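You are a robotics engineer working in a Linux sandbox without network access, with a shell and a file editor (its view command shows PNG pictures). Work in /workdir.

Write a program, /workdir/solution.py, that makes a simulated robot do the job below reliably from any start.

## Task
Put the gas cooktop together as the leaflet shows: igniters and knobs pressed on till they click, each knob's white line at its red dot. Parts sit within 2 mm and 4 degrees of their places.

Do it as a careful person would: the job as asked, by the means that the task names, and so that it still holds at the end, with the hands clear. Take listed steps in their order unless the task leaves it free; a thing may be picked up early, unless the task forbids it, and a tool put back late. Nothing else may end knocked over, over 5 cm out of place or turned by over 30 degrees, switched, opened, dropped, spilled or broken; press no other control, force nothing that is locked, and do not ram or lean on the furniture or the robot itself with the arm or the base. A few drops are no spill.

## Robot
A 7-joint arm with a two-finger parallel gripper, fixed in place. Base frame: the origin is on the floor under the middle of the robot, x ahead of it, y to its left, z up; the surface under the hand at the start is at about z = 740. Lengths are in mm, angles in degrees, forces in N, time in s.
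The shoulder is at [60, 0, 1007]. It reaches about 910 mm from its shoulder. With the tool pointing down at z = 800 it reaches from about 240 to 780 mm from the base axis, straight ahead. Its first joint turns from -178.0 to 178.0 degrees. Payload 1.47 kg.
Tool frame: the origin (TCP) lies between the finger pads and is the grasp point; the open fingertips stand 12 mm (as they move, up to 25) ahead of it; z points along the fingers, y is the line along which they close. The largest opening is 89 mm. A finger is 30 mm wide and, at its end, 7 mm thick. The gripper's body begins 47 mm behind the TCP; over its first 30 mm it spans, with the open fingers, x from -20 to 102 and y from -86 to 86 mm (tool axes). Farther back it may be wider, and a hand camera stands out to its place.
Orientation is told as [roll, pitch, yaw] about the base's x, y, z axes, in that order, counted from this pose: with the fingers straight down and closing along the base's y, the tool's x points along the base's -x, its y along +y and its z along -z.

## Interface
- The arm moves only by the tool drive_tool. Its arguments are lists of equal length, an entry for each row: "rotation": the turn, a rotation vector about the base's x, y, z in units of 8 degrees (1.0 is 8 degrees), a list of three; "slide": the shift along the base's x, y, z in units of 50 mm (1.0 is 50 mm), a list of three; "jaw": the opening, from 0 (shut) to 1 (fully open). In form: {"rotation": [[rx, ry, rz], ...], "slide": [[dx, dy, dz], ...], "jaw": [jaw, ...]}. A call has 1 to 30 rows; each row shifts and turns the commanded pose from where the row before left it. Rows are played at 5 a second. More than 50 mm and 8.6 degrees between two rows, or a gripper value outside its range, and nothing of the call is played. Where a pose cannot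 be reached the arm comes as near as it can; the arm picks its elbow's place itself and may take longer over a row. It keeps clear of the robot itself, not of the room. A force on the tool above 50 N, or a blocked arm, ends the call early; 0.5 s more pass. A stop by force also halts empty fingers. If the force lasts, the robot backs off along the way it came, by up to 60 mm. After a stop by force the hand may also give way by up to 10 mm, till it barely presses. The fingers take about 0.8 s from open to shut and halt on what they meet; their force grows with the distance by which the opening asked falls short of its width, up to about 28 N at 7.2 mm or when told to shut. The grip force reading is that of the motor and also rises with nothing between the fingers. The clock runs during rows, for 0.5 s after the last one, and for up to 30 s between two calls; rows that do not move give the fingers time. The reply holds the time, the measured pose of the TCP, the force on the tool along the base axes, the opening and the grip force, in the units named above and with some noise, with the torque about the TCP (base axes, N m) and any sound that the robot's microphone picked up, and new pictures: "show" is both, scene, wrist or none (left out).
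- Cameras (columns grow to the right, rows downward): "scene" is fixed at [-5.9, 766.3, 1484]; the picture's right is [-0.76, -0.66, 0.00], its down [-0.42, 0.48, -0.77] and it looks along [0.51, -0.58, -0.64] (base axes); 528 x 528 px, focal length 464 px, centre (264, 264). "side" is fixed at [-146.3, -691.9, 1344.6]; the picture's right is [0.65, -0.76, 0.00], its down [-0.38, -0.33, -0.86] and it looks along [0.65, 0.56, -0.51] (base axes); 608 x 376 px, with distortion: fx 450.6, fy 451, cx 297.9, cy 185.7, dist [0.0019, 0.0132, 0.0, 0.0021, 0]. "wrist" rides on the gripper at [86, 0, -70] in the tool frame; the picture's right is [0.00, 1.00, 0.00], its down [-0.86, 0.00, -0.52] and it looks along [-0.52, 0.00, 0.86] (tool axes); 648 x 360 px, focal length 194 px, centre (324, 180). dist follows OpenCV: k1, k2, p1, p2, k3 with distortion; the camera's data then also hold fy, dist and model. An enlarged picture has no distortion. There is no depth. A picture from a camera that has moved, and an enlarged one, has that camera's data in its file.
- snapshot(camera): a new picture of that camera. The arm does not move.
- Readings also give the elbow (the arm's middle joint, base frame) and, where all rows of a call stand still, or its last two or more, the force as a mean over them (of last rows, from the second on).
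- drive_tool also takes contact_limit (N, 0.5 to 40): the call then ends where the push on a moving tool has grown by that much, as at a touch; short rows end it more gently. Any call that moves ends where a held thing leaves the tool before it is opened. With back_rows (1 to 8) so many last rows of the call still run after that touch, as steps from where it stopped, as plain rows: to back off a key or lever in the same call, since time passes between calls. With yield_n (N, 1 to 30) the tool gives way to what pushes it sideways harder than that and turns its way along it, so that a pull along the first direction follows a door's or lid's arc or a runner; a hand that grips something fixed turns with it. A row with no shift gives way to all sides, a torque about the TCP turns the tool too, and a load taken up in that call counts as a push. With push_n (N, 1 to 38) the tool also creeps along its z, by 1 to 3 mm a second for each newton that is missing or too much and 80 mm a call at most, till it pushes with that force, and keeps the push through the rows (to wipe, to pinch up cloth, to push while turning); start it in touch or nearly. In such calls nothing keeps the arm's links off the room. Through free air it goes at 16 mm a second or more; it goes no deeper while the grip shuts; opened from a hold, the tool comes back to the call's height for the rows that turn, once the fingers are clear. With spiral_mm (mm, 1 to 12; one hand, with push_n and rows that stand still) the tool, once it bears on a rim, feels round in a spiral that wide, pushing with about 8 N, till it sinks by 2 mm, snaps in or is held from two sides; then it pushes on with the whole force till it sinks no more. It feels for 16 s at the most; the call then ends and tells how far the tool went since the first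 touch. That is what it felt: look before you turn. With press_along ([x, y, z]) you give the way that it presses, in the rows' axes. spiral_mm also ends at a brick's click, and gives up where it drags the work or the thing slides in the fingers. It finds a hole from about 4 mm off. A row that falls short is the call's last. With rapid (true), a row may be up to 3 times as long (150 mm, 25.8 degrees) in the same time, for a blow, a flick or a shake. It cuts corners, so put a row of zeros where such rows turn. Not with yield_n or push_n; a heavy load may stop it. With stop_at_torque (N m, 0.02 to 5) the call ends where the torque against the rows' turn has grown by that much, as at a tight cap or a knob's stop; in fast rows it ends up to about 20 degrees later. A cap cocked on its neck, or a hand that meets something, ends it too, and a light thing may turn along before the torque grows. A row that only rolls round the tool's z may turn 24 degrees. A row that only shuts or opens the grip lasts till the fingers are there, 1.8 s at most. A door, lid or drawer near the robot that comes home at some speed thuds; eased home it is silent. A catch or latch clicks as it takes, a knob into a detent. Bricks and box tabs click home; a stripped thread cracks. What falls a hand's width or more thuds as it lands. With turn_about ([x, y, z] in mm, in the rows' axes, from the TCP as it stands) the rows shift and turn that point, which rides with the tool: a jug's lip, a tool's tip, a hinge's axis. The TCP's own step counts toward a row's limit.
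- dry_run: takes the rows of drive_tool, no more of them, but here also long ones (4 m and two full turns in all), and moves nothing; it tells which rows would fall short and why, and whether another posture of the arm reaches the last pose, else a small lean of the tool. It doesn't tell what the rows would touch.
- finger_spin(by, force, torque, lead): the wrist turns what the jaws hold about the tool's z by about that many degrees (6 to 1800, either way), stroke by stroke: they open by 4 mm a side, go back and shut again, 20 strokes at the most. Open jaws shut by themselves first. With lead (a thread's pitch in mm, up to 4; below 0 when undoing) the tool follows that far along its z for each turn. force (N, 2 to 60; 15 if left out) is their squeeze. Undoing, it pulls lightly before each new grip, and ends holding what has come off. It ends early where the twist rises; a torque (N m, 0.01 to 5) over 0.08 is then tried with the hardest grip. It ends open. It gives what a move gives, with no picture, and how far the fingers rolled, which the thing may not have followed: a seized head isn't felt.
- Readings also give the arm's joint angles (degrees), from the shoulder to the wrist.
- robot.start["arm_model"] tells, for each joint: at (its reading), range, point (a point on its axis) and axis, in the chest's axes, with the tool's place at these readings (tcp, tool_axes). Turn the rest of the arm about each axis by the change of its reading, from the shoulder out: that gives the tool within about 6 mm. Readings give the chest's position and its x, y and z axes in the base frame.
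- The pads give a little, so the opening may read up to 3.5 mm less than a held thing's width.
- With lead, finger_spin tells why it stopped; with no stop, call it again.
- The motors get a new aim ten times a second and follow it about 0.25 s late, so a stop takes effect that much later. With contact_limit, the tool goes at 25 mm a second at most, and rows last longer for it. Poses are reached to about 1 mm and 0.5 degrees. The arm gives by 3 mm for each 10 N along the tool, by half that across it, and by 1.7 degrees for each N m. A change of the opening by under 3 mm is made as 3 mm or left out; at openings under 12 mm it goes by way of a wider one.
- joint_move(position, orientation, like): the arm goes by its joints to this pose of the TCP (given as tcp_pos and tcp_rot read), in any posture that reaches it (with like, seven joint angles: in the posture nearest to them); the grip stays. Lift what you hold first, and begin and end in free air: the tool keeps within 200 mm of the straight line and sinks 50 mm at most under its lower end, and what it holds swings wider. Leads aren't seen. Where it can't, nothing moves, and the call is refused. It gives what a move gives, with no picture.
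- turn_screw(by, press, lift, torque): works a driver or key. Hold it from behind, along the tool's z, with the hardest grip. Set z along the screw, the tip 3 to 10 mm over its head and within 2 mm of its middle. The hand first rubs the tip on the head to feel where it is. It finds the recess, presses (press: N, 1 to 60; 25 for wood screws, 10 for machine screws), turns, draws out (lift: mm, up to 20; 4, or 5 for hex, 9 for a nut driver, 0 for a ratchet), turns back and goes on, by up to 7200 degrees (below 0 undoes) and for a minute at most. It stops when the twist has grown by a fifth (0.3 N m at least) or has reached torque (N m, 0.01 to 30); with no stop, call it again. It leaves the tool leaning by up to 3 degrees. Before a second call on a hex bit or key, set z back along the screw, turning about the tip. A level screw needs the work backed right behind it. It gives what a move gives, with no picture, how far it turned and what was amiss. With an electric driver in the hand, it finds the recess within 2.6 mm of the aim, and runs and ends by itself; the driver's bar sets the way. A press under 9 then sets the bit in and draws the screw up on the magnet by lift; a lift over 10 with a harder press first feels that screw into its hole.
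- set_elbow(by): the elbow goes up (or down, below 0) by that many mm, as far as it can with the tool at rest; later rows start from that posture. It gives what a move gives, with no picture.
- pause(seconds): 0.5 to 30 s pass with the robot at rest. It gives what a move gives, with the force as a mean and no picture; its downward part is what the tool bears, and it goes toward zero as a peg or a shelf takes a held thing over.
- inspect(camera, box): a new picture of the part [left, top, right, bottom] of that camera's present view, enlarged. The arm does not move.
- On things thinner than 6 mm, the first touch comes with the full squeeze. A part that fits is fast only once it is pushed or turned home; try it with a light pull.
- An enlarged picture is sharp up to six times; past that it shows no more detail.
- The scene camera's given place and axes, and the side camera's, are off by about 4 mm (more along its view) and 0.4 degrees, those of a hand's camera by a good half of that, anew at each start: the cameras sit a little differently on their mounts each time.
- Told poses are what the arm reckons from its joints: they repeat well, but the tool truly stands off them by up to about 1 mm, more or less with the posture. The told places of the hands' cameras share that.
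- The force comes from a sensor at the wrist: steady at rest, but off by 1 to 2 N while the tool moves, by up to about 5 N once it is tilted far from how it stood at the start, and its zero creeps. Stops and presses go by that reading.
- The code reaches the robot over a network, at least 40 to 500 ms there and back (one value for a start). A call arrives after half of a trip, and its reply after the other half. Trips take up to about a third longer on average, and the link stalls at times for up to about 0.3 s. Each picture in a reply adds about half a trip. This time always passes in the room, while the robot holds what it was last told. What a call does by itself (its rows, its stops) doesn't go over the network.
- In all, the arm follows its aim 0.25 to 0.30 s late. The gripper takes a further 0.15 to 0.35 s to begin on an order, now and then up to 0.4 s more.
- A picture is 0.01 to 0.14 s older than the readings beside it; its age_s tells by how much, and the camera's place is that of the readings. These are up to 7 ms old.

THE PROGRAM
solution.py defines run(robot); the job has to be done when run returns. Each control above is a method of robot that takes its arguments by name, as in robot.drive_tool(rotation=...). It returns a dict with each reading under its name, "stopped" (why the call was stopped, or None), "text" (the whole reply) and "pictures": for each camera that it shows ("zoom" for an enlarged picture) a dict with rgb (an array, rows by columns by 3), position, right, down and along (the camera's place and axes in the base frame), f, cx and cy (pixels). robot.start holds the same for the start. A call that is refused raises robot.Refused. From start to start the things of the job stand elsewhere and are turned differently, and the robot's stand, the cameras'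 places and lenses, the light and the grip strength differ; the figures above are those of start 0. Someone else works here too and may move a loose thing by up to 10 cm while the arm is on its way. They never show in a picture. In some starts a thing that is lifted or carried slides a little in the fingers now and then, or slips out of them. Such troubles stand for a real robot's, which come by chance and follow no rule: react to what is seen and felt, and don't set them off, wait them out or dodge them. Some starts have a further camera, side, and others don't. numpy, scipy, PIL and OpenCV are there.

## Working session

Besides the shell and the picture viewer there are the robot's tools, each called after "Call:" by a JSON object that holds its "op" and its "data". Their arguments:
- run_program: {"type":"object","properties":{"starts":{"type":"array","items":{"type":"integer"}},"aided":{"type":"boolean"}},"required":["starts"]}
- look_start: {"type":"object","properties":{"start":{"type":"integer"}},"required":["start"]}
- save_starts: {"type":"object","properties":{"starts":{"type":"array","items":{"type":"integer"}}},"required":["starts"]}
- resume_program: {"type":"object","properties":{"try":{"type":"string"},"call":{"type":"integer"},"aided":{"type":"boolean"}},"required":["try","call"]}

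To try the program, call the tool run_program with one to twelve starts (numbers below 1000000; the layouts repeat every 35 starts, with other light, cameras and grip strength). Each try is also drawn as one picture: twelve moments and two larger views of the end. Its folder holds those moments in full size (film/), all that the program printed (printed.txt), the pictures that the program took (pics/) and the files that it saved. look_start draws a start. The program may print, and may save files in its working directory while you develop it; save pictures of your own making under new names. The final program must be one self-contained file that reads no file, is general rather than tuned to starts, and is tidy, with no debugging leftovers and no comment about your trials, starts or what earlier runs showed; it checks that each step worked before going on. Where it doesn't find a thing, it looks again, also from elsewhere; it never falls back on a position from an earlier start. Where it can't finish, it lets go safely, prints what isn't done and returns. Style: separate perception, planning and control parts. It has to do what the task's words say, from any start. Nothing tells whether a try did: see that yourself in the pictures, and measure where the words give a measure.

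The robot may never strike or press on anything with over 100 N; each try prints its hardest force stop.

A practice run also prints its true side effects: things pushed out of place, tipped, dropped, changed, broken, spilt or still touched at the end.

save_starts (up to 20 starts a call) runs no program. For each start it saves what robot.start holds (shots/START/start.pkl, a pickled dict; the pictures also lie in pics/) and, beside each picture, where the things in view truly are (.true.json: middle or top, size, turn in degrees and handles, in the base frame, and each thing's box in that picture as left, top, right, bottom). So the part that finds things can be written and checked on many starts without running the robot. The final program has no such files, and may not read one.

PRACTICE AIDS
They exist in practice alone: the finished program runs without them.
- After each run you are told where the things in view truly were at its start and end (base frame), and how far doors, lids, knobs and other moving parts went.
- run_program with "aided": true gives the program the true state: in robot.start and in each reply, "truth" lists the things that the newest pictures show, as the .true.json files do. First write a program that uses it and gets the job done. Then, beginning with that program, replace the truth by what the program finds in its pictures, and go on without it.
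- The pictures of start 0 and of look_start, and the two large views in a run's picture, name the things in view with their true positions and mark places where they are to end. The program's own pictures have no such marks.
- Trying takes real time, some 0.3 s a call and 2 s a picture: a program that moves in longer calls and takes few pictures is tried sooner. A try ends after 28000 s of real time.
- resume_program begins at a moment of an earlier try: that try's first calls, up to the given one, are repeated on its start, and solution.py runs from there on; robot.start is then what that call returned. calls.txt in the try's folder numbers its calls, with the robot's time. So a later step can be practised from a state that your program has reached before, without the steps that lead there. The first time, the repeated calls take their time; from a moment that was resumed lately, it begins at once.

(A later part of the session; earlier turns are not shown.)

```bash
cd /workdir; cat src/72_job.py
```

```text
# ----------------------------------------------------------------------------
# Control: handling the parts
# ----------------------------------------------------------------------------

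class Fitter(Scout):
    """Takes the parts and fits them to the cooktop."""

    MOST_GOES = 10
    MOST_TIP = 10.0

    def __init__(self, arm, world):
        super().__init__(arm, world)
        self.planner = Planner(arm.kinematics, world)

    def approach(self, thing, handling):
        """Come near a loose part and look once more. Gives the tool's pose for the grip."""
        self.arm.jaw = max(handling.opening, 14)
        self.travel(shifted(handling.tool, 55 * handling.back))
        thing.frame, screens = handling.start, self.world.screens(thing)
        view = self.zoom_on(thing)
        if share_seen(view, *thing.body, screens) > 0.5:
            seen = fit_resting([view], thing.kind, thing.frame, screens, turn_known=True)
            #DBG say('  again',round(seen.match,2),np.round(change_between(thing.frame,seen.frame)[[0,1,5]],1))
            if seen.match > 0.65 * thing.match:
                thing.frame = seen.frame
            elif self.first_doubt("loose"):
                self.lose(thing)
                raise Setback("it no longer shows where it lay")
        return thing.frame @ handling.grip.tool

    def close_on(self, thing, handling, tool):
        """Go down to a part and shut the fingers on it. Tells whether they hold it."""
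        arm, kind, width, back = self.arm, thing.kind, handling.grip.width, handling.back
        arm.jaw = handling.opening
        arm.glide(shifted(tool, 32 * back))
        met = arm.touch(shifted(tool, 5 * back), 3, 2) or arm.touch(shifted(tool, -3 * thing.lies * back))
        #DBG say('  down',met,np.round(change_between(tool,arm.tool)[:3],1))
        if met and (arm.tool - tool)[:3, 3] @ back > 2.5:
            return False
        if kind.soft:
            return arm.pinch(width)
        arm.set_jaw(0)
        #DBG say('  shut',arm.opening,arm.squeeze)
        return (6 if thing.lies else width - 4) < arm.opening < width + 2

    def take(self, thing, handling):
        """Grip a loose part as planned, and bring it out into the open."""
        arm, grip = self.arm, handling.grip
        #DBG say(' take',thing.kind.name,np.round(apply(inverse(self.world.cooktop),thing.middle)),f'm {thing.match:.2f} cost {handling.cost:.1f} open {handling.opening:.0f} w {grip.width:.0f} at',np.round(grip.tool[:3,3]),'lean',round(180-lean_of(handling.tool)),'roll',round(self.kinematics.roll(handling.tool)),round(self.kinematics.roll(handling.goal@grip.tool)))
        tool = self.approach(thing, handling)
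        if not self.close_on(thing, handling, tool):
            arm.set_jaw(handling.opening)
            arm.glide(shifted(tool, 55 * handling.back))
            self.planner.shunned.append(tool)
            self.lose(thing)
            raise Setback("the fingers did not get hold of it")
        self.world.loose.remove(thing)
        self.load = Thing(thing.kind, held_frame(thing, grip, arm.tool, arm.opening))
        arm.least_opening = 4 if thing.lies else arm.opening - 4
        way = self.planner.way_out(arm.aim, self.skin, handling.back)
        if not way and not thing.lies and lean_of(thing.frame) > 4:
            way = [shifted(arm.aim, 20 * unit(thing.frame[:3, 2] + UP))]
        arm.follow(paced([arm.aim, *way], 5) if way else [])
        #DBG inject(self)

    def holding_at(self, frame):
        """The tool's pose that has the held part in a frame."""
        if not self.load.kind.period and not is_lying(frame):
            frame = frame @ upright((0, 0, 0), -yaw_of(inverse(self.arm.aim @ self.load.frame) @ frame))
        return frame @ inverse(self.load.frame)

    def let_go(self):
        arm = self.arm
        thing = Thing(self.load.kind, arm.tool @ self.load.frame)
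        self.load, arm.least_opening = None, 0.0
        arm.relax()
        arm.set_jaw(max(arm.opening + 7, 15))
        arm.rise(55)
        return thing

    def set_down(self):
        """Lower the held part onto a free place. One that dangles lands on its low end and then pivots between the pads."""
        arm, world, kind = self.arm, self.world, self.load.kind
        held = Thing(kind, arm.aim @ self.load.frame)
        dangles = kind.swing and lean_of(held.frame) > self.MOST_TIP
        stages = levelling(self.load.frame, arm.aim, arm.opening) if dangles else [self.load.frame]
        places = self.planner.parking_places(held)
        place = self.planner.setting(Thing(kind, stages[-1]), arm.opening, places) if places else None
        if place is None:
            spot = places[0][:3, 3] if places else apply(world.cooktop, FREE_SPOTS[1])
            place = pose(spot, (arm.aim @ stages[-1])[:3, :3])
            points = np.r_[apply(place, kind.shape.skin), apply(place @ inverse(stages[-1]), hand_shape(round(arm.opening)).skin)]
            place[2, 3] += world.floor_under(spot) - points[:, 2].min()
        tool = place @ inverse(stages[-1])
        low_end = kind.shape.skin[apply(tool @ stages[0], kind.shape.skin)[:, 2].argmin()]
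        way = [shifted(tool, apply(place, low_end) - apply(tool @ stage, low_end) - UP) for stage in stages]
        self.travel(shifted(way[0], (13 + kind.swing) * UP))
        arm.touch(shifted(arm.aim, -(20 + kind.swing) * UP))
        #DBG say('  landed',np.round(change_between(way[0],arm.tool)[:3],1))
        if dangles:
            arm.play(paced([arm.aim, *way[1:]], 3), contact_limit=20)
            #DBG say('  flat',np.round(change_between(way[-1],arm.tool)[:3],1),arm.force); arm.look()
            self.load.frame = stages[-1]

    def park(self):
        """Set the held part down in a free place. Gives it, if it is then seen to lie there."""
        arm, world, kind = self.arm, self.world, self.load.kind
        self.set_down()
        thing = self.let_go()
        if world.floor_under(thing.middle) > world.bench:
            self.refit([arm.look()])
        seen = world.levelled([self.zoom_on(thing)], Thing(kind, thing.frame, 0.0))
        #DBG say('  parked',round(seen.match,2),np.round(change_between(thing.frame,seen.frame)[:3],1))
        if seen.match < 0.72:
            self.lose(thing)
            return None
        world.loose.append(seen)
        return seen

    def lower(self, goal):
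        """Aim the held part at its place and lower it till it rests. Gives the tool's height at which it is seated."""
        arm, kind = self.arm, self.load.kind
        seated = self.holding_at(self.world.cooktop @ goal)
        gap, level = kind.entry - kind.seat, seated[2, 3]
        arm.follow(paced([arm.aim, shifted(seated, (gap + 7) * UP), shifted(seated, (gap + 2.5) * UP)], 3))
        arm.weigh()
        lag = (arm.aim - arm.tool)[:3, 3] * [1, 1, 0]
        if np.linalg.norm(lag) > 0.7:
            arm.follow([shifted(arm.aim, (lag - UP) / 2)])
        radii = [1.8, 2.6, 3.6]
        while True:
            met = arm.touch(shifted(arm.aim, (level - kind.sag - 7 - arm.aim[2, 3]) * UP), 4, 1)
            #DBG say('  put',met,np.round(change_between(seated,arm.tool)[:3],1))
            if not met and (beneath := self.world.topmost(apply(self.world.cooktop, goal[:3, 3]))):
                self.lose(beneath)
                raise Setback(f"the {beneath.kind.name} is no longer there to bear it")
            if arm.tool[2, 3] < level + kind.slack or not radii:
                return level
            while radii and not arm.rub(radii.pop(0)):
                pass

    def poise(self, goal, hover):
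        """Hold the part level a little over its place, with both freshly seen."""
        arm, world, load = self.arm, self.world, self.load
        for height in (hover + load.kind.swing, *[hover] * 4):
            self.travel(shifted(world.cooktop @ goal @ inverse(load.frame), height * UP))
            steady = self.sight_load()
            if not steady and (lean_of(arm.tool @ load.frame) > self.MOST_TIP
                               or self.planner.setting(load, arm.opening, [world.cooktop @ goal]) is None):
                raise Setback("it has slid too far in the fingers")
            if steady and height == hover and self.sight_cooktop():
                return
        raise Setback("it cannot be lined up with its place")

    def put(self, goal):
        """Set the held part into its place, given in the cooktop's frame, and press it home if it clicks."""
        arm, kind = self.arm, self.load.kind
        hover = kind.entry - kind.seat + 7
        for _ in range(3):
            self.poise(goal, hover)
            arm.sounds = ""
            level = self.lower(goal)
            seated = arm.tool[2, 3] < level + kind.slack
            if seated and kind.clicks:
                arm.press(47, arm.tool[2, 3] - level + 5)
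                #DBG say('  pressed',round(arm.tool[2,3]-level,1),np.round(arm.push),arm.sounds)
            if arm.clicked if kind.clicks else seated:
                return
            arm.glide(shifted(arm.aim, (level + hover - arm.aim[2, 3]) * UP), 5)
        self.planner.shunned.append(arm.aim)
        raise Setback("it does not go into its place")

    def make_room(self, thing):
        """Move a neighbour of a hemmed-in part out of the way."""
        other = self.planner.in_the_way(thing)
        other = other and self.revisit(other)
        if handling := other and self.planner.parking(other):
            self.take(other, handling)
            self.park()
        else:
            thing.match /= 2

    def fit_part(self, kind, goal):
        """One go at finding a part, fitting it and seeing that it sits right."""
        world, planner = self.world, self.planner
        if self.load:
            self.sight_load()
            self.park()
        thing = self.find(kind)
        if thing.kind is kind and not kind.clicks and is_at(thing, world.cooktop @ goal):
            world.loose.remove(thing)
            world.fitted.append(Thing(kind, world.cooktop @ goal))
            return
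        handling = planner.fitting(thing, world.cooktop @ goal)
        if handling is None:
            if not (handling := planner.parking(thing)):
                self.make_room(thing)
                raise Setback("there was no room to grip it")
            self.take(thing, handling)
            thing = self.park()
            if not (handling := thing and planner.fitting(thing, world.cooktop @ goal)):
                raise Setback("it does not lie as it was laid")
        goal = inverse(world.cooktop) @ handling.goal
        self.take(thing, handling)
        if thing.kind.righted:
            self.travel(handling.goal @ handling.grip.tool)
            self.lose(self.let_go())
            raise Setback("it lay on its face")
        #DBG if kind is KNOB and SKEW: goal = goal @ upright((0,0,0), SKEW.pop())
        self.put(goal)
        self.let_go()
        thing = Thing(kind, world.cooktop @ goal)
        world.fitted.append(thing)
        #DBG if kind.clicks: self.sight_fitted(thing, self.zoom_on(thing))
        if not kind.clicks and not self.sight_fitted(thing, self.zoom_on(thing)):
            self.lose(thing)
            raise Setback("it does not look right")

    def install(self):
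        """Work on the first step that is not done, with a new go after each setback, till all are done."""
        goes = collections.Counter()
        while steps := steps_left(self.world):
            kind, at = steps[0]
            goes[kind, tuple(at)] += 1
            if goes[kind, tuple(at)] > self.MOST_GOES:
                raise Hopeless(f"the {kind.name} could not be fitted")
            try:
                self.fit_part(kind, pose(at + kind.seat * UP))
                self.doubts.clear()
            except Setback as trouble:
                print(f"{kind.name}: {trouble}")
                #DBG say('SETBACK',kind.name,trouble)
                self.recover()

    def nudge(self, thing, start, change):
        """Grip a fitted part that stands in a frame, and shift or turn it a little without lifting it."""
        arm, frames = self.arm, [moved(start, share * change) for share in np.linspace(0, 1, 13)]
        nominal, thing.frame = thing.frame, start
        handling = self.planner.handling(thing, upright_grips(thing.kind, exact=True), frames[-1:])
        thing.frame = nominal
        if handling:
            self.travel(shifted(handling.tool, 55 * handling.back))
            if self.close_on(thing, handling, handling.tool):
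                arm.play(paced([frame @ inverse(start) @ handling.tool for frame in frames], 5))
            arm.set_jaw(handling.opening)
            arm.rise(55)

    def review_knob(self, knob):
        """See that a knob's line points at its dot, and turn it there if it does not."""
        for _ in range(3):
            seen = self.sight_fitted(knob, self.view_from_above(knob.middle, 200, 3))
            askew = seen and wrap(yaw_of(knob.frame) - yaw_of(seen.frame))
            if not seen or abs(askew) < 2.2:
                return
            self.nudge(knob, seen.frame, np.r_[0, 0, 0, askew * UP])

    def review_burner(self, at):
        """See that a burner's cap and pan support are still in their places, and centre the cap if it was pushed aside."""
        world = self.world
        for last in (False, True):
            point = apply(world.cooktop, at)
            view, nudged = self.view_from_above(point, 260, 2), False
            self.refit([view])
            for thing in [thing for thing in world.fitted if thing.kind in (SUPPORT, *CAPS.values())
                          and flat_distance(thing.middle, point) < 20]:
                seen = self.sight_fitted(thing, view)
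                if not seen:
                    self.lose(thing)
                elif thing.kind is not SUPPORT and flat_distance(seen.middle, thing.middle) > 1.5 and not last:
                    self.nudge(thing, seen.frame, np.r_[(thing.middle - seen.middle)[:2], 0, 0, 0, 0])
                    nudged = True
            if not nudged:
                return

    def recover(self):
        """Get the hand up into free air, and note where a part that has left it may lie."""
        arm = self.arm
        with contextlib.suppress(Slipped):
            if arm.tool[2, 3] < self.world.cooktop[2, 3] + 90:
                arm.rise(45)
            arm.straighten()
        if self.load and arm.holds:
            #DBG say('  still held',arm.opening,arm.squeeze)
            arm.least_opening = arm.least_opening or max(arm.opening - 4, 1)
        elif self.load and not arm.least_opening:
            #DBG say('  fell at',np.round(apply(inverse(self.world.cooktop),apply(arm.slip @ self.load.frame,(0,0,0)))),arm.sounds[-12:])
            self.lose(Thing(self.load.kind, arm.slip @ self.load.frame))
            self.load = None

    def stand_clear(self):
        """Set down what is still held, and take the hand away."""
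        for _ in range(3):
            try:
                if self.load:
                    self.park()
                return self.travel(pose(apply(self.world.cooktop, (-120, 0, 220)), hand_down(yaw_of(self.world.cooktop))))
            except Setback:
                self.recover()


# ----------------------------------------------------------------------------
# The job
# ----------------------------------------------------------------------------

STEPS = ([(IGNITER, at) for at in SOCKETS.values()]
         + [(parts[size], at) for parts in (BASES, CROWNS, CAPS) for size, at in BURNERS.items()]
         + [(kind, at) for kind in (SEAL, COLLAR, KNOB) for at in STEMS.values()]
         + [(SUPPORT, at) for at in BURNERS.values()])


def steps_left(world):
    return [(kind, at) for kind, at in STEPS
            if not any(thing.kind is kind and flat_distance(thing.middle, apply(world.cooktop, at)) < 10
                       for thing in world.fitted)]


def explore(arm):
    """The world with the cooktop in it, or None if that cannot be found."""
    for _ in range(3):
        try:
            return World(measure_cooktop(arm, locate_cooktop(arm)))
        except Setback as trouble:
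            print(f"cooktop: {trouble}")
            arm.rise(100)
    return None


def assemble(fitter):
    """Fit the parts in the leaflet's order, and go back to those that a last look finds amiss."""
    world = fitter.world
    for _ in range(4):
        try:
            if not world.loose:
                fitter.survey()
            fitter.install()
            for at in BURNERS.values():
                fitter.review_burner(at)
            for knob in [thing for thing in world.fitted if thing.kind is KNOB]:
                fitter.review_knob(knob)
            if not steps_left(world):
                return
        except Setback as trouble:
            print(f"looking around: {trouble}")
            #DBG say('SETBACK looking',trouble)
            fitter.recover()


def run(robot):
    arm = Arm(robot)
    world = explore(arm)
    if world is None:
        print("Nothing is fitted: the cooktop was not found.")
        return
    fitter = Fitter(arm, world)
    try:
        assemble(fitter)
    except Hopeless as trouble:
        print(f"Stopped: {trouble}")
    finally:
        fitter.stand_clear()
        left = [kind.name for kind, _ in steps_left(world)]
        print("Not fitted: " + ", ".join(left) if left else "The cooktop is put together.")
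```

```bash
cd /workdir; cat src/10_geometry.py src/20_solids.py src/30_catalogue.py
```

```text
import collections
import contextlib
import functools
import itertools
import math
from dataclasses import dataclass, replace

import cv2
import numpy as np
from scipy import ndimage, optimize
from scipy.spatial.transform import Rotation


# ----------------------------------------------------------------------------
# Geometry (mm and degrees; a pose is a 4 x 4 matrix)
# ----------------------------------------------------------------------------

UP = np.array([0.0, 0.0, 1.0])
FINGERS_DOWN = np.diag([-1.0, 1.0, -1.0])


def unit(v):
    return v / (np.linalg.norm(v, axis=-1, keepdims=True) + 1e-12)


def wrap(angle, period=360.0):
    return (angle + period / 2) % period - period / 2


def heading(v):
    return math.degrees(math.atan2(v[1], v[0]))


def towards(angle):
    return np.array([math.cos(math.radians(angle)), math.sin(math.radians(angle)), 0.0])


def turn(rotation_vector):
    return cv2.Rodrigues(np.radians(np.asarray(rotation_vector, float)))[0]


def turn_between(start, end):
    """The rotation vector that takes one orientation to another."""
    return Rotation.from_matrix(end @ start.T).as_rotvec(degrees=True)


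def pose(position, rotation=np.eye(3)):
    matrix = np.eye(4)
    matrix[:3, :3], matrix[:3, 3] = rotation, position
    return matrix


def upright(position, yaw=0.0):
    return pose(position, turn(yaw * UP))


def shifted(frame, offset):
    return pose(frame[:3, 3] + offset, frame[:3, :3])


def inverse(frame):
    return pose(-frame[:3, :3].T @ frame[:3, 3], frame[:3, :3].T)


def apply(frame, points):
    return np.asarray(points, float) @ frame[:3, :3].T + frame[:3, 3]


def yaw_of(frame):
    return heading(frame[:3, 0])


def lean_of(frame):
    return math.degrees(math.acos(np.clip(frame[2, 2], -1, 1)))


def flat_distance(a, b):
    return float(np.hypot(*(np.asarray(a)[:2] - np.asarray(b)[:2])))


def moved(frame, change, pivot=(0, 0, 0)):
    """A frame after a shift and a turn (six numbers, base axes) about a point of its own."""
    rotation = turn(change[3:]) @ frame[:3, :3]
    return pose(apply(frame, pivot) + change[:3] - rotation @ np.asarray(pivot, float), rotation)


def change_between(start, end):
    return np.r_[end[:3, 3] - start[:3, 3], turn_between(start[:3, :3], end[:3, :3])]


def hand_down(camera_side, lean=0.0):
    """Fingers down, the camera towards a heading; a positive lean raises the camera."""
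    return turn((camera_side + 180) * UP) @ turn([0, lean, 0]) @ FINGERS_DOWN


# ----------------------------------------------------------------------------
# Solids: they tell how far a point is from them and which edges an eye would see
# ----------------------------------------------------------------------------

NO_POINTS = np.zeros((0, 3))


def line_edge(start, end, step):
    start, end = np.asarray(start, float), np.asarray(end, float)
    count = max(2, round(np.linalg.norm(end - start) / step))
    points = start + np.outer((np.arange(count) + 0.5) / count, end - start)
    return points, np.tile(unit(end - start), (count, 1))


def circle_edge(radius, height, step):
    count = max(12, round(2 * math.pi * radius / step))
    angle = (np.arange(count) + 0.5) * 2 * math.pi / count
    cos, sin = np.cos(angle), np.sin(angle)
    return np.c_[radius * cos, radius * sin, np.full(count, height)], np.c_[-sin, cos, 0 * cos]


def joined(edges):
    return tuple(np.concatenate(column) for column in zip((NO_POINTS, NO_POINTS), *edges))


def ticks(low, high, spacing):
    return np.linspace(low, high, math.ceil(np.linalg.norm(np.subtract(high, low)) / spacing) + 1)


def grid(reach, step, first=(1, 0, 0), second=(0, 1, 0)):
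    marks = np.arange(-round(reach / step), round(reach / step) + 1) * step
    return (marks[:, None, None] * np.array(first) + marks[:, None] * np.array(second)).reshape(-1, 3)


class Turned:
    """A solid of revolution about z, given by the (radius, height) corners of its section.

    `gap` is the angle of a notch towards +x; the corners numbered in `smooth` show no edge.
    """

    CELL, BORDER = 0.1, 20.0

    def __init__(self, section, at=(0, 0, 0), gap=0.0, smooth=()):
        self.section = np.array(section, float)
        self.sides = list(zip(self.section, np.roll(self.section, -1, 0)))
        self.at, self.gap, self.smooth = np.array(at, float), gap, smooth
        self.distances = self._distance_table(tuple(section))

    @classmethod
    @functools.cache
    def _distance_table(cls, section):
        cells = np.round((np.array(section) + [0, cls.BORDER]) / cls.CELL).astype(np.int32)
        inside = np.zeros(cells.max(0)[::-1] + round(cls.BORDER / cls.CELL), np.uint8)
        cv2.fillPoly(inside, [cells], 1)
        depth, gap = (cv2.distanceTransform(mask, cv2.DIST_L2, 5) for mask in (inside, 1 - inside))
        return (gap - np.maximum(depth - 1, 0)) * cls.CELL

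    def _in_gap(self, points):
        return np.abs(np.degrees(np.arctan2(points[..., 1], points[..., 0]))) < self.gap / 2

    def distance(self, points):
        points = points - self.at
        rows, columns = self.distances.shape
        row = np.clip((points[..., 2] + self.BORDER) / self.CELL + 0.5, 0, rows - 1)
        column = np.minimum(np.hypot(points[..., 0], points[..., 1]) / self.CELL + 0.5, columns - 1)
        distance = self.distances[row.astype(int), column.astype(int)]
        return np.where(self._in_gap(points), np.maximum(distance, 0), distance) if self.gap else distance

    def skin(self, spacing):
        rings = [circle_edge(r, z, spacing) for a, b in self.sides for r, z in ticks(a, b, spacing)[:-1]]
        return joined(rings)[0] + self.at

    def edges(self, eye, step):
        eye = eye - self.at
        found = [circle_edge(r, z, step) for i, (r, z) in enumerate(self.section) if r > 0 and i not in self.smooth]
        for (r0, z0), (r1, z1) in self.sides:
            if r0 > 0 and z1 - z0 > max(2, abs(r1 - r0) * 1.2) and np.hypot(*eye[:2]) > r0:
                spread = math.degrees(math.acos(r0 / np.hypot(*eye[:2])))
                for way in (towards(heading(eye) - spread), towards(heading(eye) + spread)):
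                    found.append(line_edge(r0 * way + z0 * UP, r1 * way + z1 * UP, step))
        points, tangents = joined(found)
        if self.gap:
            keep = ~self._in_gap(points)
            inner, outer, top = self.section[:, 0].min(), *self.section.max(0)
            cuts = [line_edge(inner * way + top * UP, outer * way + top * UP, step / 2)
                    for way in (towards(-self.gap / 2), towards(self.gap / 2))]
            points, tangents = joined([(points[keep], tangents[keep])] + cuts)
        return points + self.at, tangents


class Box:
    """A box between two corners; of a rounded one only the outline shows."""

    def __init__(self, low, high, rounding=0.0, frame=np.eye(4)):
        self.half, self.rounding = np.abs(np.subtract(high, low)) / 2, rounding
        self.frame = frame @ pose(np.add(low, high) / 2)
        self.back = inverse(self.frame)

    def distance(self, points):
        over = np.abs(apply(self.back, points)) - self.half + self.rounding
        return np.linalg.norm(np.maximum(over, 0), axis=-1) + np.minimum(over.max(-1), 0) - self.rounding

    def skin(self, spacing):
        points = np.stack(np.meshgrid(*(ticks(-h, h, spacing) for h in self.half)), -1).reshape(-1, 3)
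        return apply(self.frame, points[(np.abs(points) > self.half - 1e-6).any(1)])

    def edges(self, eye, step):
        eye = apply(self.back, eye)
        core, found = self.half - self.rounding, []
        for axis, signs in itertools.product(range(3), itertools.product((-1, 1), repeat=2)):
            side = np.insert(np.array(signs, float), axis, 0)
            along = np.eye(3)[axis]
            start, end = side * core - along * core, side * core + along * core
            if self.rounding:
                normal = unit(np.cross(along, eye - side * core))
                normal *= np.sign(normal @ side)
                if (normal * side).min() < 0 or core[axis] < 1:
                    continue
                start, end = start + self.rounding * normal, end + self.rounding * normal
            elif (eye * side < self.half).all():
                continue
            found.append(line_edge(start, end, step))
        points, tangents = joined(found)
        return apply(self.frame, points), tangents @ self.frame[:3, :3].T


class Mark:
    """A painted polygon or disc: it has edges and no body."""

    def __init__(self, corners=None, at=(0, 0, 0), radius=0.0):
        self.corners, self.at, self.radius = corners, np.array(at, float), radius

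    def distance(self, points):
        return np.full(points.shape[:-1], np.inf)

    def skin(self, spacing):
        return NO_POINTS

    def edges(self, eye, step):
        if self.corners is None:
            points, tangents = circle_edge(self.radius, 0, step)
        else:
            ends = zip(self.corners, self.corners[1:] + self.corners[:1])
            points, tangents = joined([line_edge((*a, 0), (*b, 0), step / 2) for a, b in ends])
        return points + self.at, tangents


class Wire:
    """Bare circles, given as (radius, height): the outline of a round thing whose turn is not known."""

    def __init__(self, rings):
        self.outline = joined([circle_edge(radius, height, 1) for radius, height in rings])

    def edges(self, eye):
        return self.outline


class Shape:
    """A rigid thing made of solids. `step` spaces its edge points and `spacing` the points of its skin."""

    MARCH = np.r_[np.arange(0.3, 3, 0.3), np.arange(3, 12, 0.75), np.arange(12, 60, 2)]

    def __init__(self, solids, step=1.0, spacing=4.0):
        self.solids, self.step = solids, step
        self.skins = [solid.skin(spacing) for solid in solids]
        self.skin = np.concatenate(self.skins)
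        self.bounds = [(solid, skin.min(0) - 1, skin.max(0) + 1)
                       for solid, skin in zip(solids, self.skins) if len(skin)]
        self.middle = (self.skin.min(0) + self.skin.max(0)) / 2
        self.radius = np.linalg.norm(self.skin - self.middle, axis=1).max()
        self._seen_from = None, None

    def distance(self, points, cap=20.0):
        """How far each point is from the shape (below zero inside it), up to `cap`."""
        distance = np.full(len(points), float(cap))
        for solid, low, high in self.bounds:
            near = ((points > low - cap) & (points < high + cap)).all(1)
            if near.any():
                distance[near] = np.minimum(distance[near], solid.distance(points[near]))
        return distance

    def hides(self, points, eye):
        rays = unit(eye - points)
        ends = points + self.MARCH[-1] * rays
        hidden = np.zeros(len(points), bool)
        for solid, low, high in self.bounds:
            near = ~hidden & ((np.maximum(points, ends) > low) & (np.minimum(points, ends) < high)).all(1)
            if near.any():
                steps = points[near, None] + self.MARCH[:, None] * rays[near, None]
                hidden[near] = (solid.distance(steps) < -0.05).any(1)
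        return hidden

    def edges(self, eye):
        last_eye, last_edges = self._seen_from
        if last_eye is not None and np.linalg.norm(eye - last_eye) < 0.01 * np.linalg.norm(eye):
            return last_edges
        points, tangents = joined([solid.edges(eye, self.step) for solid in self.solids])
        seen = ~self.hides(points, eye)
        self._seen_from = eye, (points[seen], tangents[seen])
        return points[seen], tangents[seen]


# ----------------------------------------------------------------------------
# The product and the hand
# ----------------------------------------------------------------------------
# The cooktop's frame lies in the middle of its top, with x towards its back
# (where the red dots and the igniters are) and y towards the large burner.

BENCH_HEIGHT_GUESS = 740.0
COOKTOP_HEIGHT = 39.2
BENCH_FRONT, BENCH_HALF = 262.0, 532.0
BURNERS = {"large": np.array([0.0, 150.0, 0.0]), "small": np.array([0.0, -40.0, 0.0])}
SOCKETS = {"large": BURNERS["large"] + [40, 0, 0], "small": BURNERS["small"] + [34, 0, 0]}
STEMS = {"back": np.array([60.0, -195.0, 0.0]), "front": np.array([-60.0, -195.0, 0.0])}
CORNERS = [np.array([x, y, 0.0]) for x in (-76.5, 76.5) for y in (-76.5, 76.5)]
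CUPS = [burner + corner for burner in BURNERS.values() for corner in CORNERS]
DOTS = [stem + [34, 0, 0] for stem in STEMS.values()]
SEARCH_SPOTS = [np.array([x, y, 0.0]) for x, y in ((60, 0), (40, 200), (40, -200), (-70, -130), (-70, 130), (-70, 0))]
FREE_SPOTS = [np.array([x, y, 0.0]) for x, y in ((-35, 55), (0, 48), (35, 55))]

PLATE_HALF, PLATE_THICKNESS, OVERHANG = np.array([145.0, 255.0]), 4.0, 18.0
PLATE = Shape([Box((*-PLATE_HALF, -PLATE_THICKNESS), (*PLATE_HALF, 0)),
               Box((*(OVERHANG - PLATE_HALF), -COOKTOP_HEIGHT), (*(PLATE_HALF - OVERHANG), -0.5))], 4, 8)
FITTINGS = Shape(
    [Turned([(5.9, 0), (9.5, 0), (9.5, 4.4), (8.4, 5.2), (5.9, 2.5)], at) for at in CUPS]
    + [Turned([(11, 0), (16, 0), (16, 8.7), (14.8, 10), (11, 10)], at) for at in BURNERS.values()]
    + [Turned([(2.75, 0), (5, 0), (5, 7.5), (4.5, 8), (4, 8), (2.75, 6.4)], at) for at in SOCKETS.values()]
    + [Turned([(0, 0), (3, 0), (3, 20), (1.9, 21), (0, 21)], at) for at in STEMS.values()]
    + [Mark(at=at, radius=3.5) for at in DOTS])
LEAFLET = Shape([Box((0, -232, 0), (10, 232, 335), frame=pose((148, 0, -COOKTOP_HEIGHT), turn([0, 15, 0])))], 4, 8)


def burner_base(hub, flange):
    return Shape([
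        Turned([(17.6, 0), (hub, 0), (hub, 17.5), (hub - 0.5, 18), (17.6, 18), (16.6, 17), (16.6, 1)], smooth=(1,)),
        Turned([(hub, 0), (hub + 4, 0), (hub + 4, 3.7), (hub, 3.7)], smooth=(0, 1, 2)),
        Turned([(hub + 4, 0), (flange, 0), (flange, 3.7), (hub + 4, 3.7)], gap=22.7, smooth=(0, 3))])


def burner_crown(rim):
    return Shape([Turned([(12, 0), (16, 0), (16, 6), (rim, 6), (rim, 17), (13.1, 17), (12, 15.9)])])


def burner_cap(rim):
    section = [(0, 0), (11.7, 0), (11.7, 6), (rim - 1, 6), (rim, 7), (rim, 11.3), (rim / 2, 13.3), (0, 14)]
    return Shape([Turned(section, smooth=(6,))])


def pan_support():
    solids = [Turned([(0, 0), (4.5, 0), (4.5, 30), (0, 30)], corner) for corner in CORNERS]
    for side in (upright((0, 0, 0), yaw) for yaw in (0, 90, 180, 270)):
        solids += [Box((73.5, -76.5, 22), (79.5, 76.5, 30), frame=side),
                   Box((73.5, -3, 30), (79.5, 3, 46), frame=side),
                   Box((34, -3, 44), (79.5, 3, 52), frame=side)]
    return Shape(solids, 2.5)


def annulus(inner, outer, height):
    return joined([circle_edge(radius, height, 2) for radius in ticks(inner, outer, 3)])[0]


def notch_mark(hub, flange):
    radii = ticks(hub + 10, flange - 1.5, 1)[:, None]
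    return tuple(radii * towards(side * 11.35) + aside * towards(side * 101.35) + 3.7 * UP
                 for side in (-1, 1) for aside in (-2.5, 1.5))


@dataclass(eq=False)
class Kind:
    """A sort of thing. Its frame lies in the middle of its bottom, with z up as it is fitted."""

    name: str
    count: int
    shape: Shape
    colour: str
    face: np.ndarray        # points that show its colour from above
    rings: tuple = ()       # (radius, height) of the circles that show from above
    mark: tuple = ()        # points just inside and just outside each edge of the mark that tells its turn
    period: float = 0       # the turn after which it is the same again; zero if it is round
    width: float = 0        # between the fingers
    grip_level: float = 0   # height of the fingertips over its bottom
    seat: float = 0         # height of its bottom over the plate, once fitted
    entry: float = 0        # height of its bottom over the plate as it first meets its place
    clicks: bool = False
    slack: float = 2        # how far over its seat it may seem to rest once it is in its place
    sag: float = 0          # how far it may droop from the fingers
    swing: float = 0        # how far it may hang down once it has slid in the fingers
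    soft: bool = False
    righted: "Kind" = None  # for a part that lies on its face, the kind that it is the right way up

    @property
    def part(self):
        return self.righted or self


def overturned(kind, rings, grip_level):
    """A round kind as it lies on its face."""
    solid, = kind.shape.solids
    top, last = solid.section[:, 1].max(), len(solid.section) - 1
    shape = Shape([Turned([(radius, top - height) for radius, height in solid.section[::-1]],
                          smooth=[last - corner for corner in solid.smooth])])
    face = annulus(rings[1][0] + 3, rings[0][0] - 3, rings[0][1])
    return replace(kind, shape=shape, face=face, rings=rings, grip_level=grip_level, righted=kind)


IGNITER = Kind(
    "igniter", 2,
    Shape([Turned([(0, 0.2), (1.3, 0.2), (2.2, 1), (2.2, 7.1), (4.5, 7.1), (4.5, 23.8), (2.8, 26.2), (1, 26.2), (1, 29.2),
                   (0, 29.2)], smooth=(2, 5))], 0.5, 2),
    "white", joined([circle_edge(2.8, z, 2) for z in ticks(10, 21, 2)])[0],
    width=9, grip_level=11, seat=0.8, entry=8, clicks=True, slack=4)
PLUG_LENGTH, CERAMIC_MIDDLE = 7.0, 16.0
BASES = {size: Kind(f"{size} burner base", 1, burner_base(hub, flange), "metal", annulus(hub + 8, flange - 2, 3.7),
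                    ((flange, 3), (hub, 18), (17.2, 18)), notch_mark(hub, flange), 360,
                    width=2 * hub, grip_level=6.5, seat=0, entry=30)
         for size, hub, flange in (("large", 29, 51), ("small", 23, 45))}
CROWNS = {size: Kind(f"{size} burner crown", 1, burner_crown(rim), "brass", annulus(15, rim - 5, 17),
                     ((rim, 17), (12.6, 17)), width=2 * rim, grip_level=7, seat=12, entry=24)
          for size, rim in (("large", 31.2), ("small", 25.2))}
CAPS = {size: Kind(f"{size} burner cap", 1, burner_cap(rim), "black", annulus(3, rim - 3, 13), ((rim, 10),),
                   width=2 * rim, grip_level=6, seat=23, entry=29)
        for size, rim in (("large", 31), ("small", 25))}
SEAL = Kind(
    "knob seal", 2, Shape([Turned([(4.8, 0), (12, 0), (13, 1), (13, 8), (12, 9), (4.8, 9), (3.6, 7.8), (3.6, 1.2)])], 0.6),
    "red", annulus(6, 11, 9), ((12.6, 8), (4.2, 9)), width=26, grip_level=2, seat=0, entry=21, soft=True)
COLLAR = Kind(
    "knob collar", 2, Shape([Turned([(13.7, 0), (26, 0), (26, 6.9), (23.5, 9.4), (13.7, 9.4)])]),
    "metal", annulus(15.5, 22, 9.4), ((26, 6), (13.7, 9.4)), width=52, grip_level=2, seat=0, entry=21)
KNOB = Kind(
    "burner knob", 2,
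    Shape([Turned([(0, 0), (17.9, 0), (19, 1.1), (19, 12.9), (17.9, 14), (0, 14)]),
           Box((-18.1, -5.7, 8), (18.1, 5.7, 27), 2.4),
           Mark([(1.9, -1.3), (16.6, -1.3), (16.6, 1.3), (1.9, 1.3)], (0, 0, 27.1))], 0.8),
    "dark", annulus(8, 16, 14), ((18.7, 12), (18.7, 2)), tuple(ticks((3.5, y, 27), (15, y, 27), 1) for y in (-0.3, -2.8, 0.3, 2.8)),
    360, width=11.4, grip_level=15.5, seat=9.3, entry=21, clicks=True, slack=4)
SQUARE = np.concatenate([ticks(CORNERS[a], CORNERS[b], 1.5) for a, b in ((0, 1), (1, 3), (3, 2), (2, 0))])
SUPPORT = Kind("pan support", 2, pan_support(), "black", SQUARE + 28 * UP, period=90,
               width=6, grip_level=41, seat=0, entry=12, sag=4, swing=60)
HOLES = [np.array([x, 0, 18.5]) for x in (-22.2, 22.2)]
HOLDER = Kind("igniter holder", 1,
              Shape([Box((-47.3, -15.7, 0), (47.3, 15.7, 18.5))] + [Mark(at=at, radius=2.6) for at in HOLES], 1.5),
              "wood", grid(10, 2, (4, 0, 0)) + 18.5 * UP, period=180)
OVERTURNED = {**{kind: overturned(kind, ((kind.width / 2, 11), (16, 17), (12, 17)), 2) for kind in CROWNS.values()},
              **{kind: overturned(kind, ((kind.width / 2, 7), (11.7, 14)), 1.2) for kind in CAPS.values()}}
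KINDS = [SUPPORT, *BASES.values(), *CROWNS.values(), *CAPS.values(), COLLAR, KNOB, SEAL, HOLDER, IGNITER]

WIDEST_OPENING = 89.0
PAD_HALF_WIDTH = 15.0


def fingertip(opening):
    """How far the fingertips stand ahead of the TCP; the fingers swing on 55 mm links."""
    return math.sqrt(55 ** 2 - (opening / 2 - 8.9) ** 2) - 29.3


def between_pads(opening):
    """The point of the tool about which a held part tips."""
    return (fingertip(opening) - 5) * UP


@functools.cache
def hand_shape(opening):
    """The hand in the tool frame, at a whole number of mm of opening."""
    tip, half = fingertip(opening), opening / 2
    finger = [(PAD_HALF_WIDTH, 0, 7, tip - 40, tip), (9, 7, 14, tip - 45, tip - 8), (12, 1, 23, tip - 58, tip - 36),
              (9, 0, 38, -70, tip - 50), (9, 0, min(53, 86 - half), -85, tip - 58)]
    boxes = [Box((-x, side * (half + inner), back), (x, side * (half + outer), front))
             for x, inner, outer, back, front in finger for side in (-1, 1)]
    boxes += [Box((-27, -50, -90), (27, 50, -47)), Box((-38, -52, -260), (38, 52, -90)),
              Box((-61, -18, -122), (-35, 18, -82)), Box((72, -46, -100), (106, 46, -63))]
    shape = Shape(boxes, spacing=10)
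    shape.skin = np.concatenate([shape.skin] + [box.skin(3.5) for box in boxes[:6]])
    return shape
```

```bash
cd /workdir; cat src/40_view.py src/42_fit.py src/44_cooktop.py
```

```text
# ----------------------------------------------------------------------------
# Perception: pictures, and fitting shapes to the edges in them
# ----------------------------------------------------------------------------

def sample(image, pixels):
    """Bilinear values of an image at an array of (column, row) places."""
    flat = np.asarray(pixels, np.float32).reshape(-1, 2)
    width = 1024
    padded = np.zeros((max(1, -(-len(flat) // width)) * width, 2), np.float32)
    padded[:len(flat)] = flat
    values = cv2.remap(image, padded.reshape(-1, width, 2), None, cv2.INTER_LINEAR)
    return values.reshape(len(padded), -1)[:len(flat)].reshape(np.shape(pixels)[:-1] + image.shape[2:])


def slopes(image):
    return cv2.Scharr(image, cv2.CV_32F, 1, 0) / 32, cv2.Scharr(image, cv2.CV_32F, 0, 1) / 32


def told_camera(picture):
    axes = np.array([picture["right"], picture["down"], picture["along"]], float).T
    return pose(picture["position"], Rotation.from_matrix(axes).as_matrix())


class View:
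    """A picture from the hand's camera. `mount` is the camera's pose in the frame of the tool."""

    EDGE_HALF = 0.015

    def __init__(self, picture, tool, mount):
        self.tool = tool
        self.focal = float(picture["f"])
        self.centre = np.array([picture["cx"], picture["cy"]], float) - 0.5
        self.rgb = np.asarray(picture["rgb"], np.float32) / 255
        self.size = np.array(self.rgb.shape[1::-1])
        self.masked = np.zeros(self.rgb.shape[:2], np.float32)
        self.soft = cv2.GaussianBlur(np.sqrt(self.rgb + 0.02), (0, 0), 0.7)
        self.slopes = slopes(self.soft)
        self.remount(mount)

    def remount(self, mount):
        self.frame = self.tool @ mount
        self.back = inverse(self.frame)
        self.eye = self.frame[:3, 3]

    def project(self, points):
        local = apply(self.back, points)
        return self.centre + self.focal * local[..., :2] / np.maximum(local[..., 2:], 1e-3)

    def pixel_size(self, points):
        return np.abs(apply(self.back, points)[..., 2]) / self.focal

    def on_plane(self, pixels, height):
        rays = np.concatenate([(pixels - self.centre) / self.focal, np.ones(np.shape(pixels)[:-1] + (1,))], -1)
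        rays = rays @ self.frame[:3, :3].T
        return self.eye + rays * ((height - self.eye[2]) / rays[..., 2:])

    def mask(self, shape, frame):
        """Leave out the part of the picture that a near thing covers."""
        for skin in shape.skins:
            points = apply(frame, skin)
            points = points[apply(self.back, points)[:, 2] > 20]
            if len(points) > 2:
                hull = cv2.convexHull(np.round(self.project(points)).astype(np.int32))
                cv2.fillConvexPoly(self.masked, hull, 1)
                cv2.polylines(self.masked, [hull], True, 1, round(self.focal / 40))

    def shows(self, pixels):
        inside = ((pixels > 2) & (pixels < self.size - 3)).all(-1)
        return inside & (sample(self.masked, np.clip(pixels, -9, 9999)) == 0)

    def sees(self, points, in_front):
        """Which points are in the picture, with none of some bodies before them."""
        seen = self.shows(self.project(points))
        for shape, frame in in_front:
            back = inverse(frame)
            seen &= ~shape.hides(apply(back, points), apply(back, self.eye))
        return seen

    def colours(self, points, in_front):
        return sample(self.rgb, self.project(points[self.sees(points, in_front)]))

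    def edge_strength(self, pixels, normals):
        """How much the picture changes across, rather than along, an edge."""
        gx, gy = (sample(slope, pixels) for slope in self.slopes)
        nx, ny = normals[..., :1], normals[..., 1:]
        across = np.linalg.norm(gx * nx + gy * ny, axis=-1)
        along = np.linalg.norm(gy * nx - gx * ny, axis=-1)
        return np.maximum(across - along, 0)

    def edge_score(self, pixels, normals):
        strength = self.edge_strength(pixels, normals)
        return strength ** 2 / (strength ** 2 + self.EDGE_HALF ** 2)

    def crispness(self, pixels, normals):
        """Like edge_score, but a mere shading, which is as strong beside the edge, counts for nothing."""
        offsets = np.array([-3.5, -0.7, 0, 0.7, 3.5])
        strength = self.edge_strength(pixels[:, None] + offsets[:, None] * normals[:, None], normals[:, None])
        crest = np.maximum(strength[:, 1:4].max(1) - strength[:, [0, 4]].min(1), 0)
        return crest ** 2 / (crest ** 2 + (0.8 * self.EDGE_HALF) ** 2)

    def outline(self, shape, frame, in_front=()):
        """A shape's visible edge points (own frame), with their pixels and normals in the picture."""
        points, tangents = shape.edges(apply(inverse(frame), self.eye))
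        seen = self.sees(apply(frame, points), in_front)
        points, tangents = points[seen], tangents[seen]
        pixels = self.project(apply(frame, points))
        along = self.project(apply(frame, points + 0.1 * tangents)) - pixels
        return points, pixels, unit(along @ [[0, 1], [-1, 0]])

    def nearest_edges(self, pixels, normals, reach):
        """For each pixel, the offset along its normal to the likeliest edge, and that edge's weight."""
        offsets = np.arange(-math.ceil(reach) - 1, math.ceil(reach) + 1.01, 0.5)
        strength = self.edge_strength(pixels[:, None] + offsets[:, None] * normals[:, None], normals[:, None])
        strength = ndimage.gaussian_filter1d(strength, 0.8, axis=1)
        before, here, after = strength[:, :-2], strength[:, 1:-1], strength[:, 2:]
        weight = here ** 2 / (here ** 2 + self.EDGE_HALF ** 2) * ((here >= before) & (here > after))
        best = (weight * np.exp(-(offsets[1:-1] / reach) ** 2)).argmax(1)
        pick = np.arange(len(pixels)), best
        bend = before[pick] - 2 * here[pick] + after[pick]
        fine = np.clip(0.25 * (before[pick] - after[pick]) / np.minimum(bend, -1e-9), -0.25, 0.25)
        return offsets[1:-1][best] + fine, weight[pick]


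def robust_step(rows, misses, weights, scale, prior):
    """Reweighted least squares for rows @ step = misses; `prior` holds each unknown near zero."""
    step = np.zeros(rows.shape[1])
    for _ in range(4):
        weight = weights / (1 + ((misses - rows @ step) / scale) ** 2)
        step = np.linalg.solve(rows.T @ (rows * weight[:, None]) + np.diag(prior), rows.T @ (weight * misses))
    return step


SLIDE, SLIDE_TURN, ANYWHERE = (0, 1), (0, 1, 5), (0, 1, 2, 3, 4, 5)


def edge_match(views, shape, frame, in_front=()):
    """The share of a shape's visible edges that the pictures confirm (0 to 1)."""
    scores = []
    for view in views:
        _, pixels, normals = view.outline(shape, frame, in_front)
        scores.append(view.crispness(pixels, normals))
    scores = np.concatenate(scores)
    return float(scores.sum() / (len(scores) + 5))


def best_shift(views, shape, frame, shifts, in_front=()):
    """The frame moved by that one of the shifts at which its edges show best."""
    total = np.zeros(len(shifts))
    for view in views:
        points, _, normals = view.outline(shape, frame, in_front)
        every = max(1, len(points) // 200)
        pixels = view.project(apply(frame, points[::every]) + shifts[:, None])
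        total += (view.edge_score(pixels, normals[::every]) * view.shows(pixels)).sum(1) * every
    return shifted(frame, shifts[total.argmax()])


def fit(views, shape, frame, free=SLIDE, reaches=(1.2, 0.8, 0.5, 0.4), in_front=(), axes=np.eye(3), pivot=(0, 0, 0)):
    """Draw a shape onto the nearest edges. `free` numbers the shifts and turns along `axes` that may change."""
    changes = np.kron(np.eye(2), axes.T)[list(free)]
    for reach in reaches:
        rows, misses, weights = [], [], []
        for view in views:
            points, pixels, normals = view.outline(shape, frame, in_front)
            if len(points) < 6:
                continue
            span = max(1.2, reach / float(np.median(view.pixel_size(apply(frame, points)))))
            offsets, weight = view.nearest_edges(pixels, normals, span)
            nudged = [view.project(apply(moved(frame, 0.01 * change, pivot), points)) for change in changes]
            rows.append(np.stack([((n - pixels) * normals).sum(1) * 100 for n in nudged], 1) / span)
            misses.append(offsets / span)
            weights.append(weight)
        if not rows:
            break
        step = robust_step(*map(np.concatenate, (rows, misses, weights)), 0.35, np.full(len(changes), 0.3))
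        frame = moved(frame, step @ changes, pivot)
    return frame


class Plan:
    """A level grid of the base frame: pictures are laid onto it as if seen from straight above."""

    def __init__(self, views, height, step, allowed=None):
        self.step = step
        self.frame = upright(views[0].eye * [1, 1, 0], yaw_of(views[0].frame))
        corners = [view.on_plane(view.size * [[0, 0], [0, 1], [1, 0], [1, 1]], height) for view in views]
        corners = np.clip(apply(inverse(self.frame), np.concatenate(corners)), -800, 800)
        xs, ys = (np.arange(low, high, step) for low, high in zip(corners.min(0)[:2], corners.max(0)[:2]))
        self.places = apply(self.frame, np.stack(np.meshgrid(xs, ys, [0.0]), -1)[:, :, 0])[..., :2]
        self.allowed = True if allowed is None else allowed(self.points(height))

    def cells(self, offsets):
        """Offsets of the base frame in (columns, rows)."""
        return (offsets @ self.frame[:3, :3])[..., :2] / self.step

    def points(self, height):
        return np.dstack([self.places, np.full(self.places.shape[:2], height)])

    def lay(self, view, image, height):
        """An image of the view as it lies at a height, and where the view shows that plane."""
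        pixels = np.clip(view.project(self.points(height)), -9, 9999)
        return sample(image, pixels), ndimage.binary_erosion(view.shows(pixels), iterations=2)

    def grain(self, view, height):
        """The edges at a height as complex numbers: up to 1 in size, with twice their normal's angle."""
        image, shown = self.lay(view, view.soft, height)
        gx, gy = slopes(image)
        grain = ((gx + 1j * gy) ** 2).sum(-1)
        return shown * grain / (np.abs(grain) + View.EDGE_HALF ** 2)

    def kernel(self, points, values):
        """A pattern of values at points around a middle, as a small image."""
        cells = np.round(self.cells(points)).astype(int)
        half = np.abs(cells).max() + 3
        kernel = np.zeros((2 * half + 1, 2 * half + 1), complex)
        columns, rows = (cells + half).T
        np.add.at(kernel, (rows, columns), values / len(points))
        return ndimage.gaussian_filter(kernel, 0.5)

    def match(self, grain, points, tangents):
        """For each place, how much of a level outline around it shows as an edge (up to 1)."""
        kernel = self.kernel(points, -(unit(self.cells(tangents)) @ [1, 1j]) ** 2)
        return correlate(grain.real, kernel.real) + correlate(grain.imag, kernel.imag)

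    def rings(self, view, radius, height):
        return self.match(self.grain(view, height), *circle_edge(radius, 0, self.step / 3))

    def peaks(self, scores, least, apart, count):
        """The (row, column) of the highest local maxima."""
        size = 2 * round(apart / self.step) + 1
        scores = scores * self.allowed
        cells = np.argwhere((scores >= least) & (scores == ndimage.maximum_filter(scores, size)))
        return [tuple(cell) for cell in cells[np.argsort(-scores[tuple(cells.T)])[:count]]]


def correlate(image, kernel):
    return cv2.filter2D(image.astype(np.float32), -1, kernel.astype(np.float32), borderType=cv2.BORDER_CONSTANT)


def find_cooktop(views, height):
    """The cooktop's frame from the pattern of its cups and posts, and how well that pattern shows."""
    plan = Plan(views, height, 1.5)
    cups, posts = (ndimage.maximum_filter(np.max([plan.rings(view, radius, height + z) for view in views], 0), 3)
                   for radius, z in ((9.3, 3), (15.6, 8)))
    pattern = [(cups, at) for at in CUPS] + [(posts, at) for at in BURNERS.values()]
    middle = np.mean(CUPS, 0)
    best = -1.0, None, None
    for yaw in np.arange(0, 180, 1.0):
        total = np.zeros_like(cups)
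        for scores, at in pattern:
            offset = np.round(plan.cells(turn(yaw * UP) @ (at - middle)))
            total += cv2.warpAffine(scores, np.c_[np.eye(2), -offset], scores.shape[::-1], flags=cv2.INTER_NEAREST)
        if total.max() > best[0]:
            best = total.max(), yaw, plan.places[np.unravel_index(total.argmax(), total.shape)]
    score, yaw, place = best
    frames = [upright([*place, height], yaw + half_turn) @ pose(-middle) for half_turn in (0, 180)]
    frames = [fit(views, FITTINGS, frame, SLIDE_TURN, (3, 2, 1.5)) for frame in frames]
    frame = max(frames, key=lambda f: edge_match(views, FITTINGS, f) + edge_match(views, PLATE, f))
    return frame, float(score) / len(pattern)


def calibrate(views, cooktop, told_mount):
    """The camera's mount and the cooktop's frame, from views that differ by a roll of the wrist.

    Such views tell neither the camera's turn about the tool's z, which is left as told,
    nor its height from that of the cooktop, which must therefore be a felt one.
    """
    sightings = []
    for view in views:
        frame = best_shift([view], FITTINGS, cooktop, grid(7, 0.7))
        frame = fit([view], FITTINGS, frame, (0, 1, 2, 5), (2.5, 2, 1.5, 1))
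        frame = fit([view], FITTINGS, frame, ANYWHERE, (1, 0.7, 0.5, 0.5))
        points, pixels, _ = view.outline(FITTINGS, frame)
        sightings.append((view, points[::10], pixels[::10]))

    def unpack(x):
        return moved(told_mount, x[:6]), moved(cooktop, np.insert(x[6:], 2, 0))

    def misses(x):
        mount, frame = unpack(x)
        found = [x[:3] / 10, x[3:6], x[8:10], 300 * x[5:6]]
        for view, points, pixels in sightings:
            view.remount(mount)
            found.append((view.project(apply(frame, points)) - pixels).ravel())
        return np.concatenate(found)

    solution = optimize.least_squares(misses, np.zeros(11))
    mount, frame = unpack(solution.x)
    return mount, upright(frame[:3, 3], yaw_of(frame)), float(np.sqrt(np.mean(misses(solution.x) ** 2)))


def refit_cooktop(views, cooktop, in_front):
    """The cooktop as near pictures show it, with how well it matches and how many of its edge points show."""
    middle = views[0].on_plane(views[0].size / 2, cooktop[2, 3])
    pivot = apply(inverse(cooktop), middle)
    frame = best_shift(views, FITTINGS, cooktop, grid(5, 0.7), in_front)
    frame = fit(views, FITTINGS, frame, SLIDE_TURN, (2, 1.2), in_front, pivot=pivot)
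    frame = fit(views, FITTINGS, frame, (0, 1, 2, 5), (0.8, 0.6, 0.5), in_front, pivot=pivot)
    shown = sum(len(view.outline(FITTINGS, frame, in_front)[0]) for view in views)
    return frame, edge_match(views, FITTINGS, frame, in_front), shown
```

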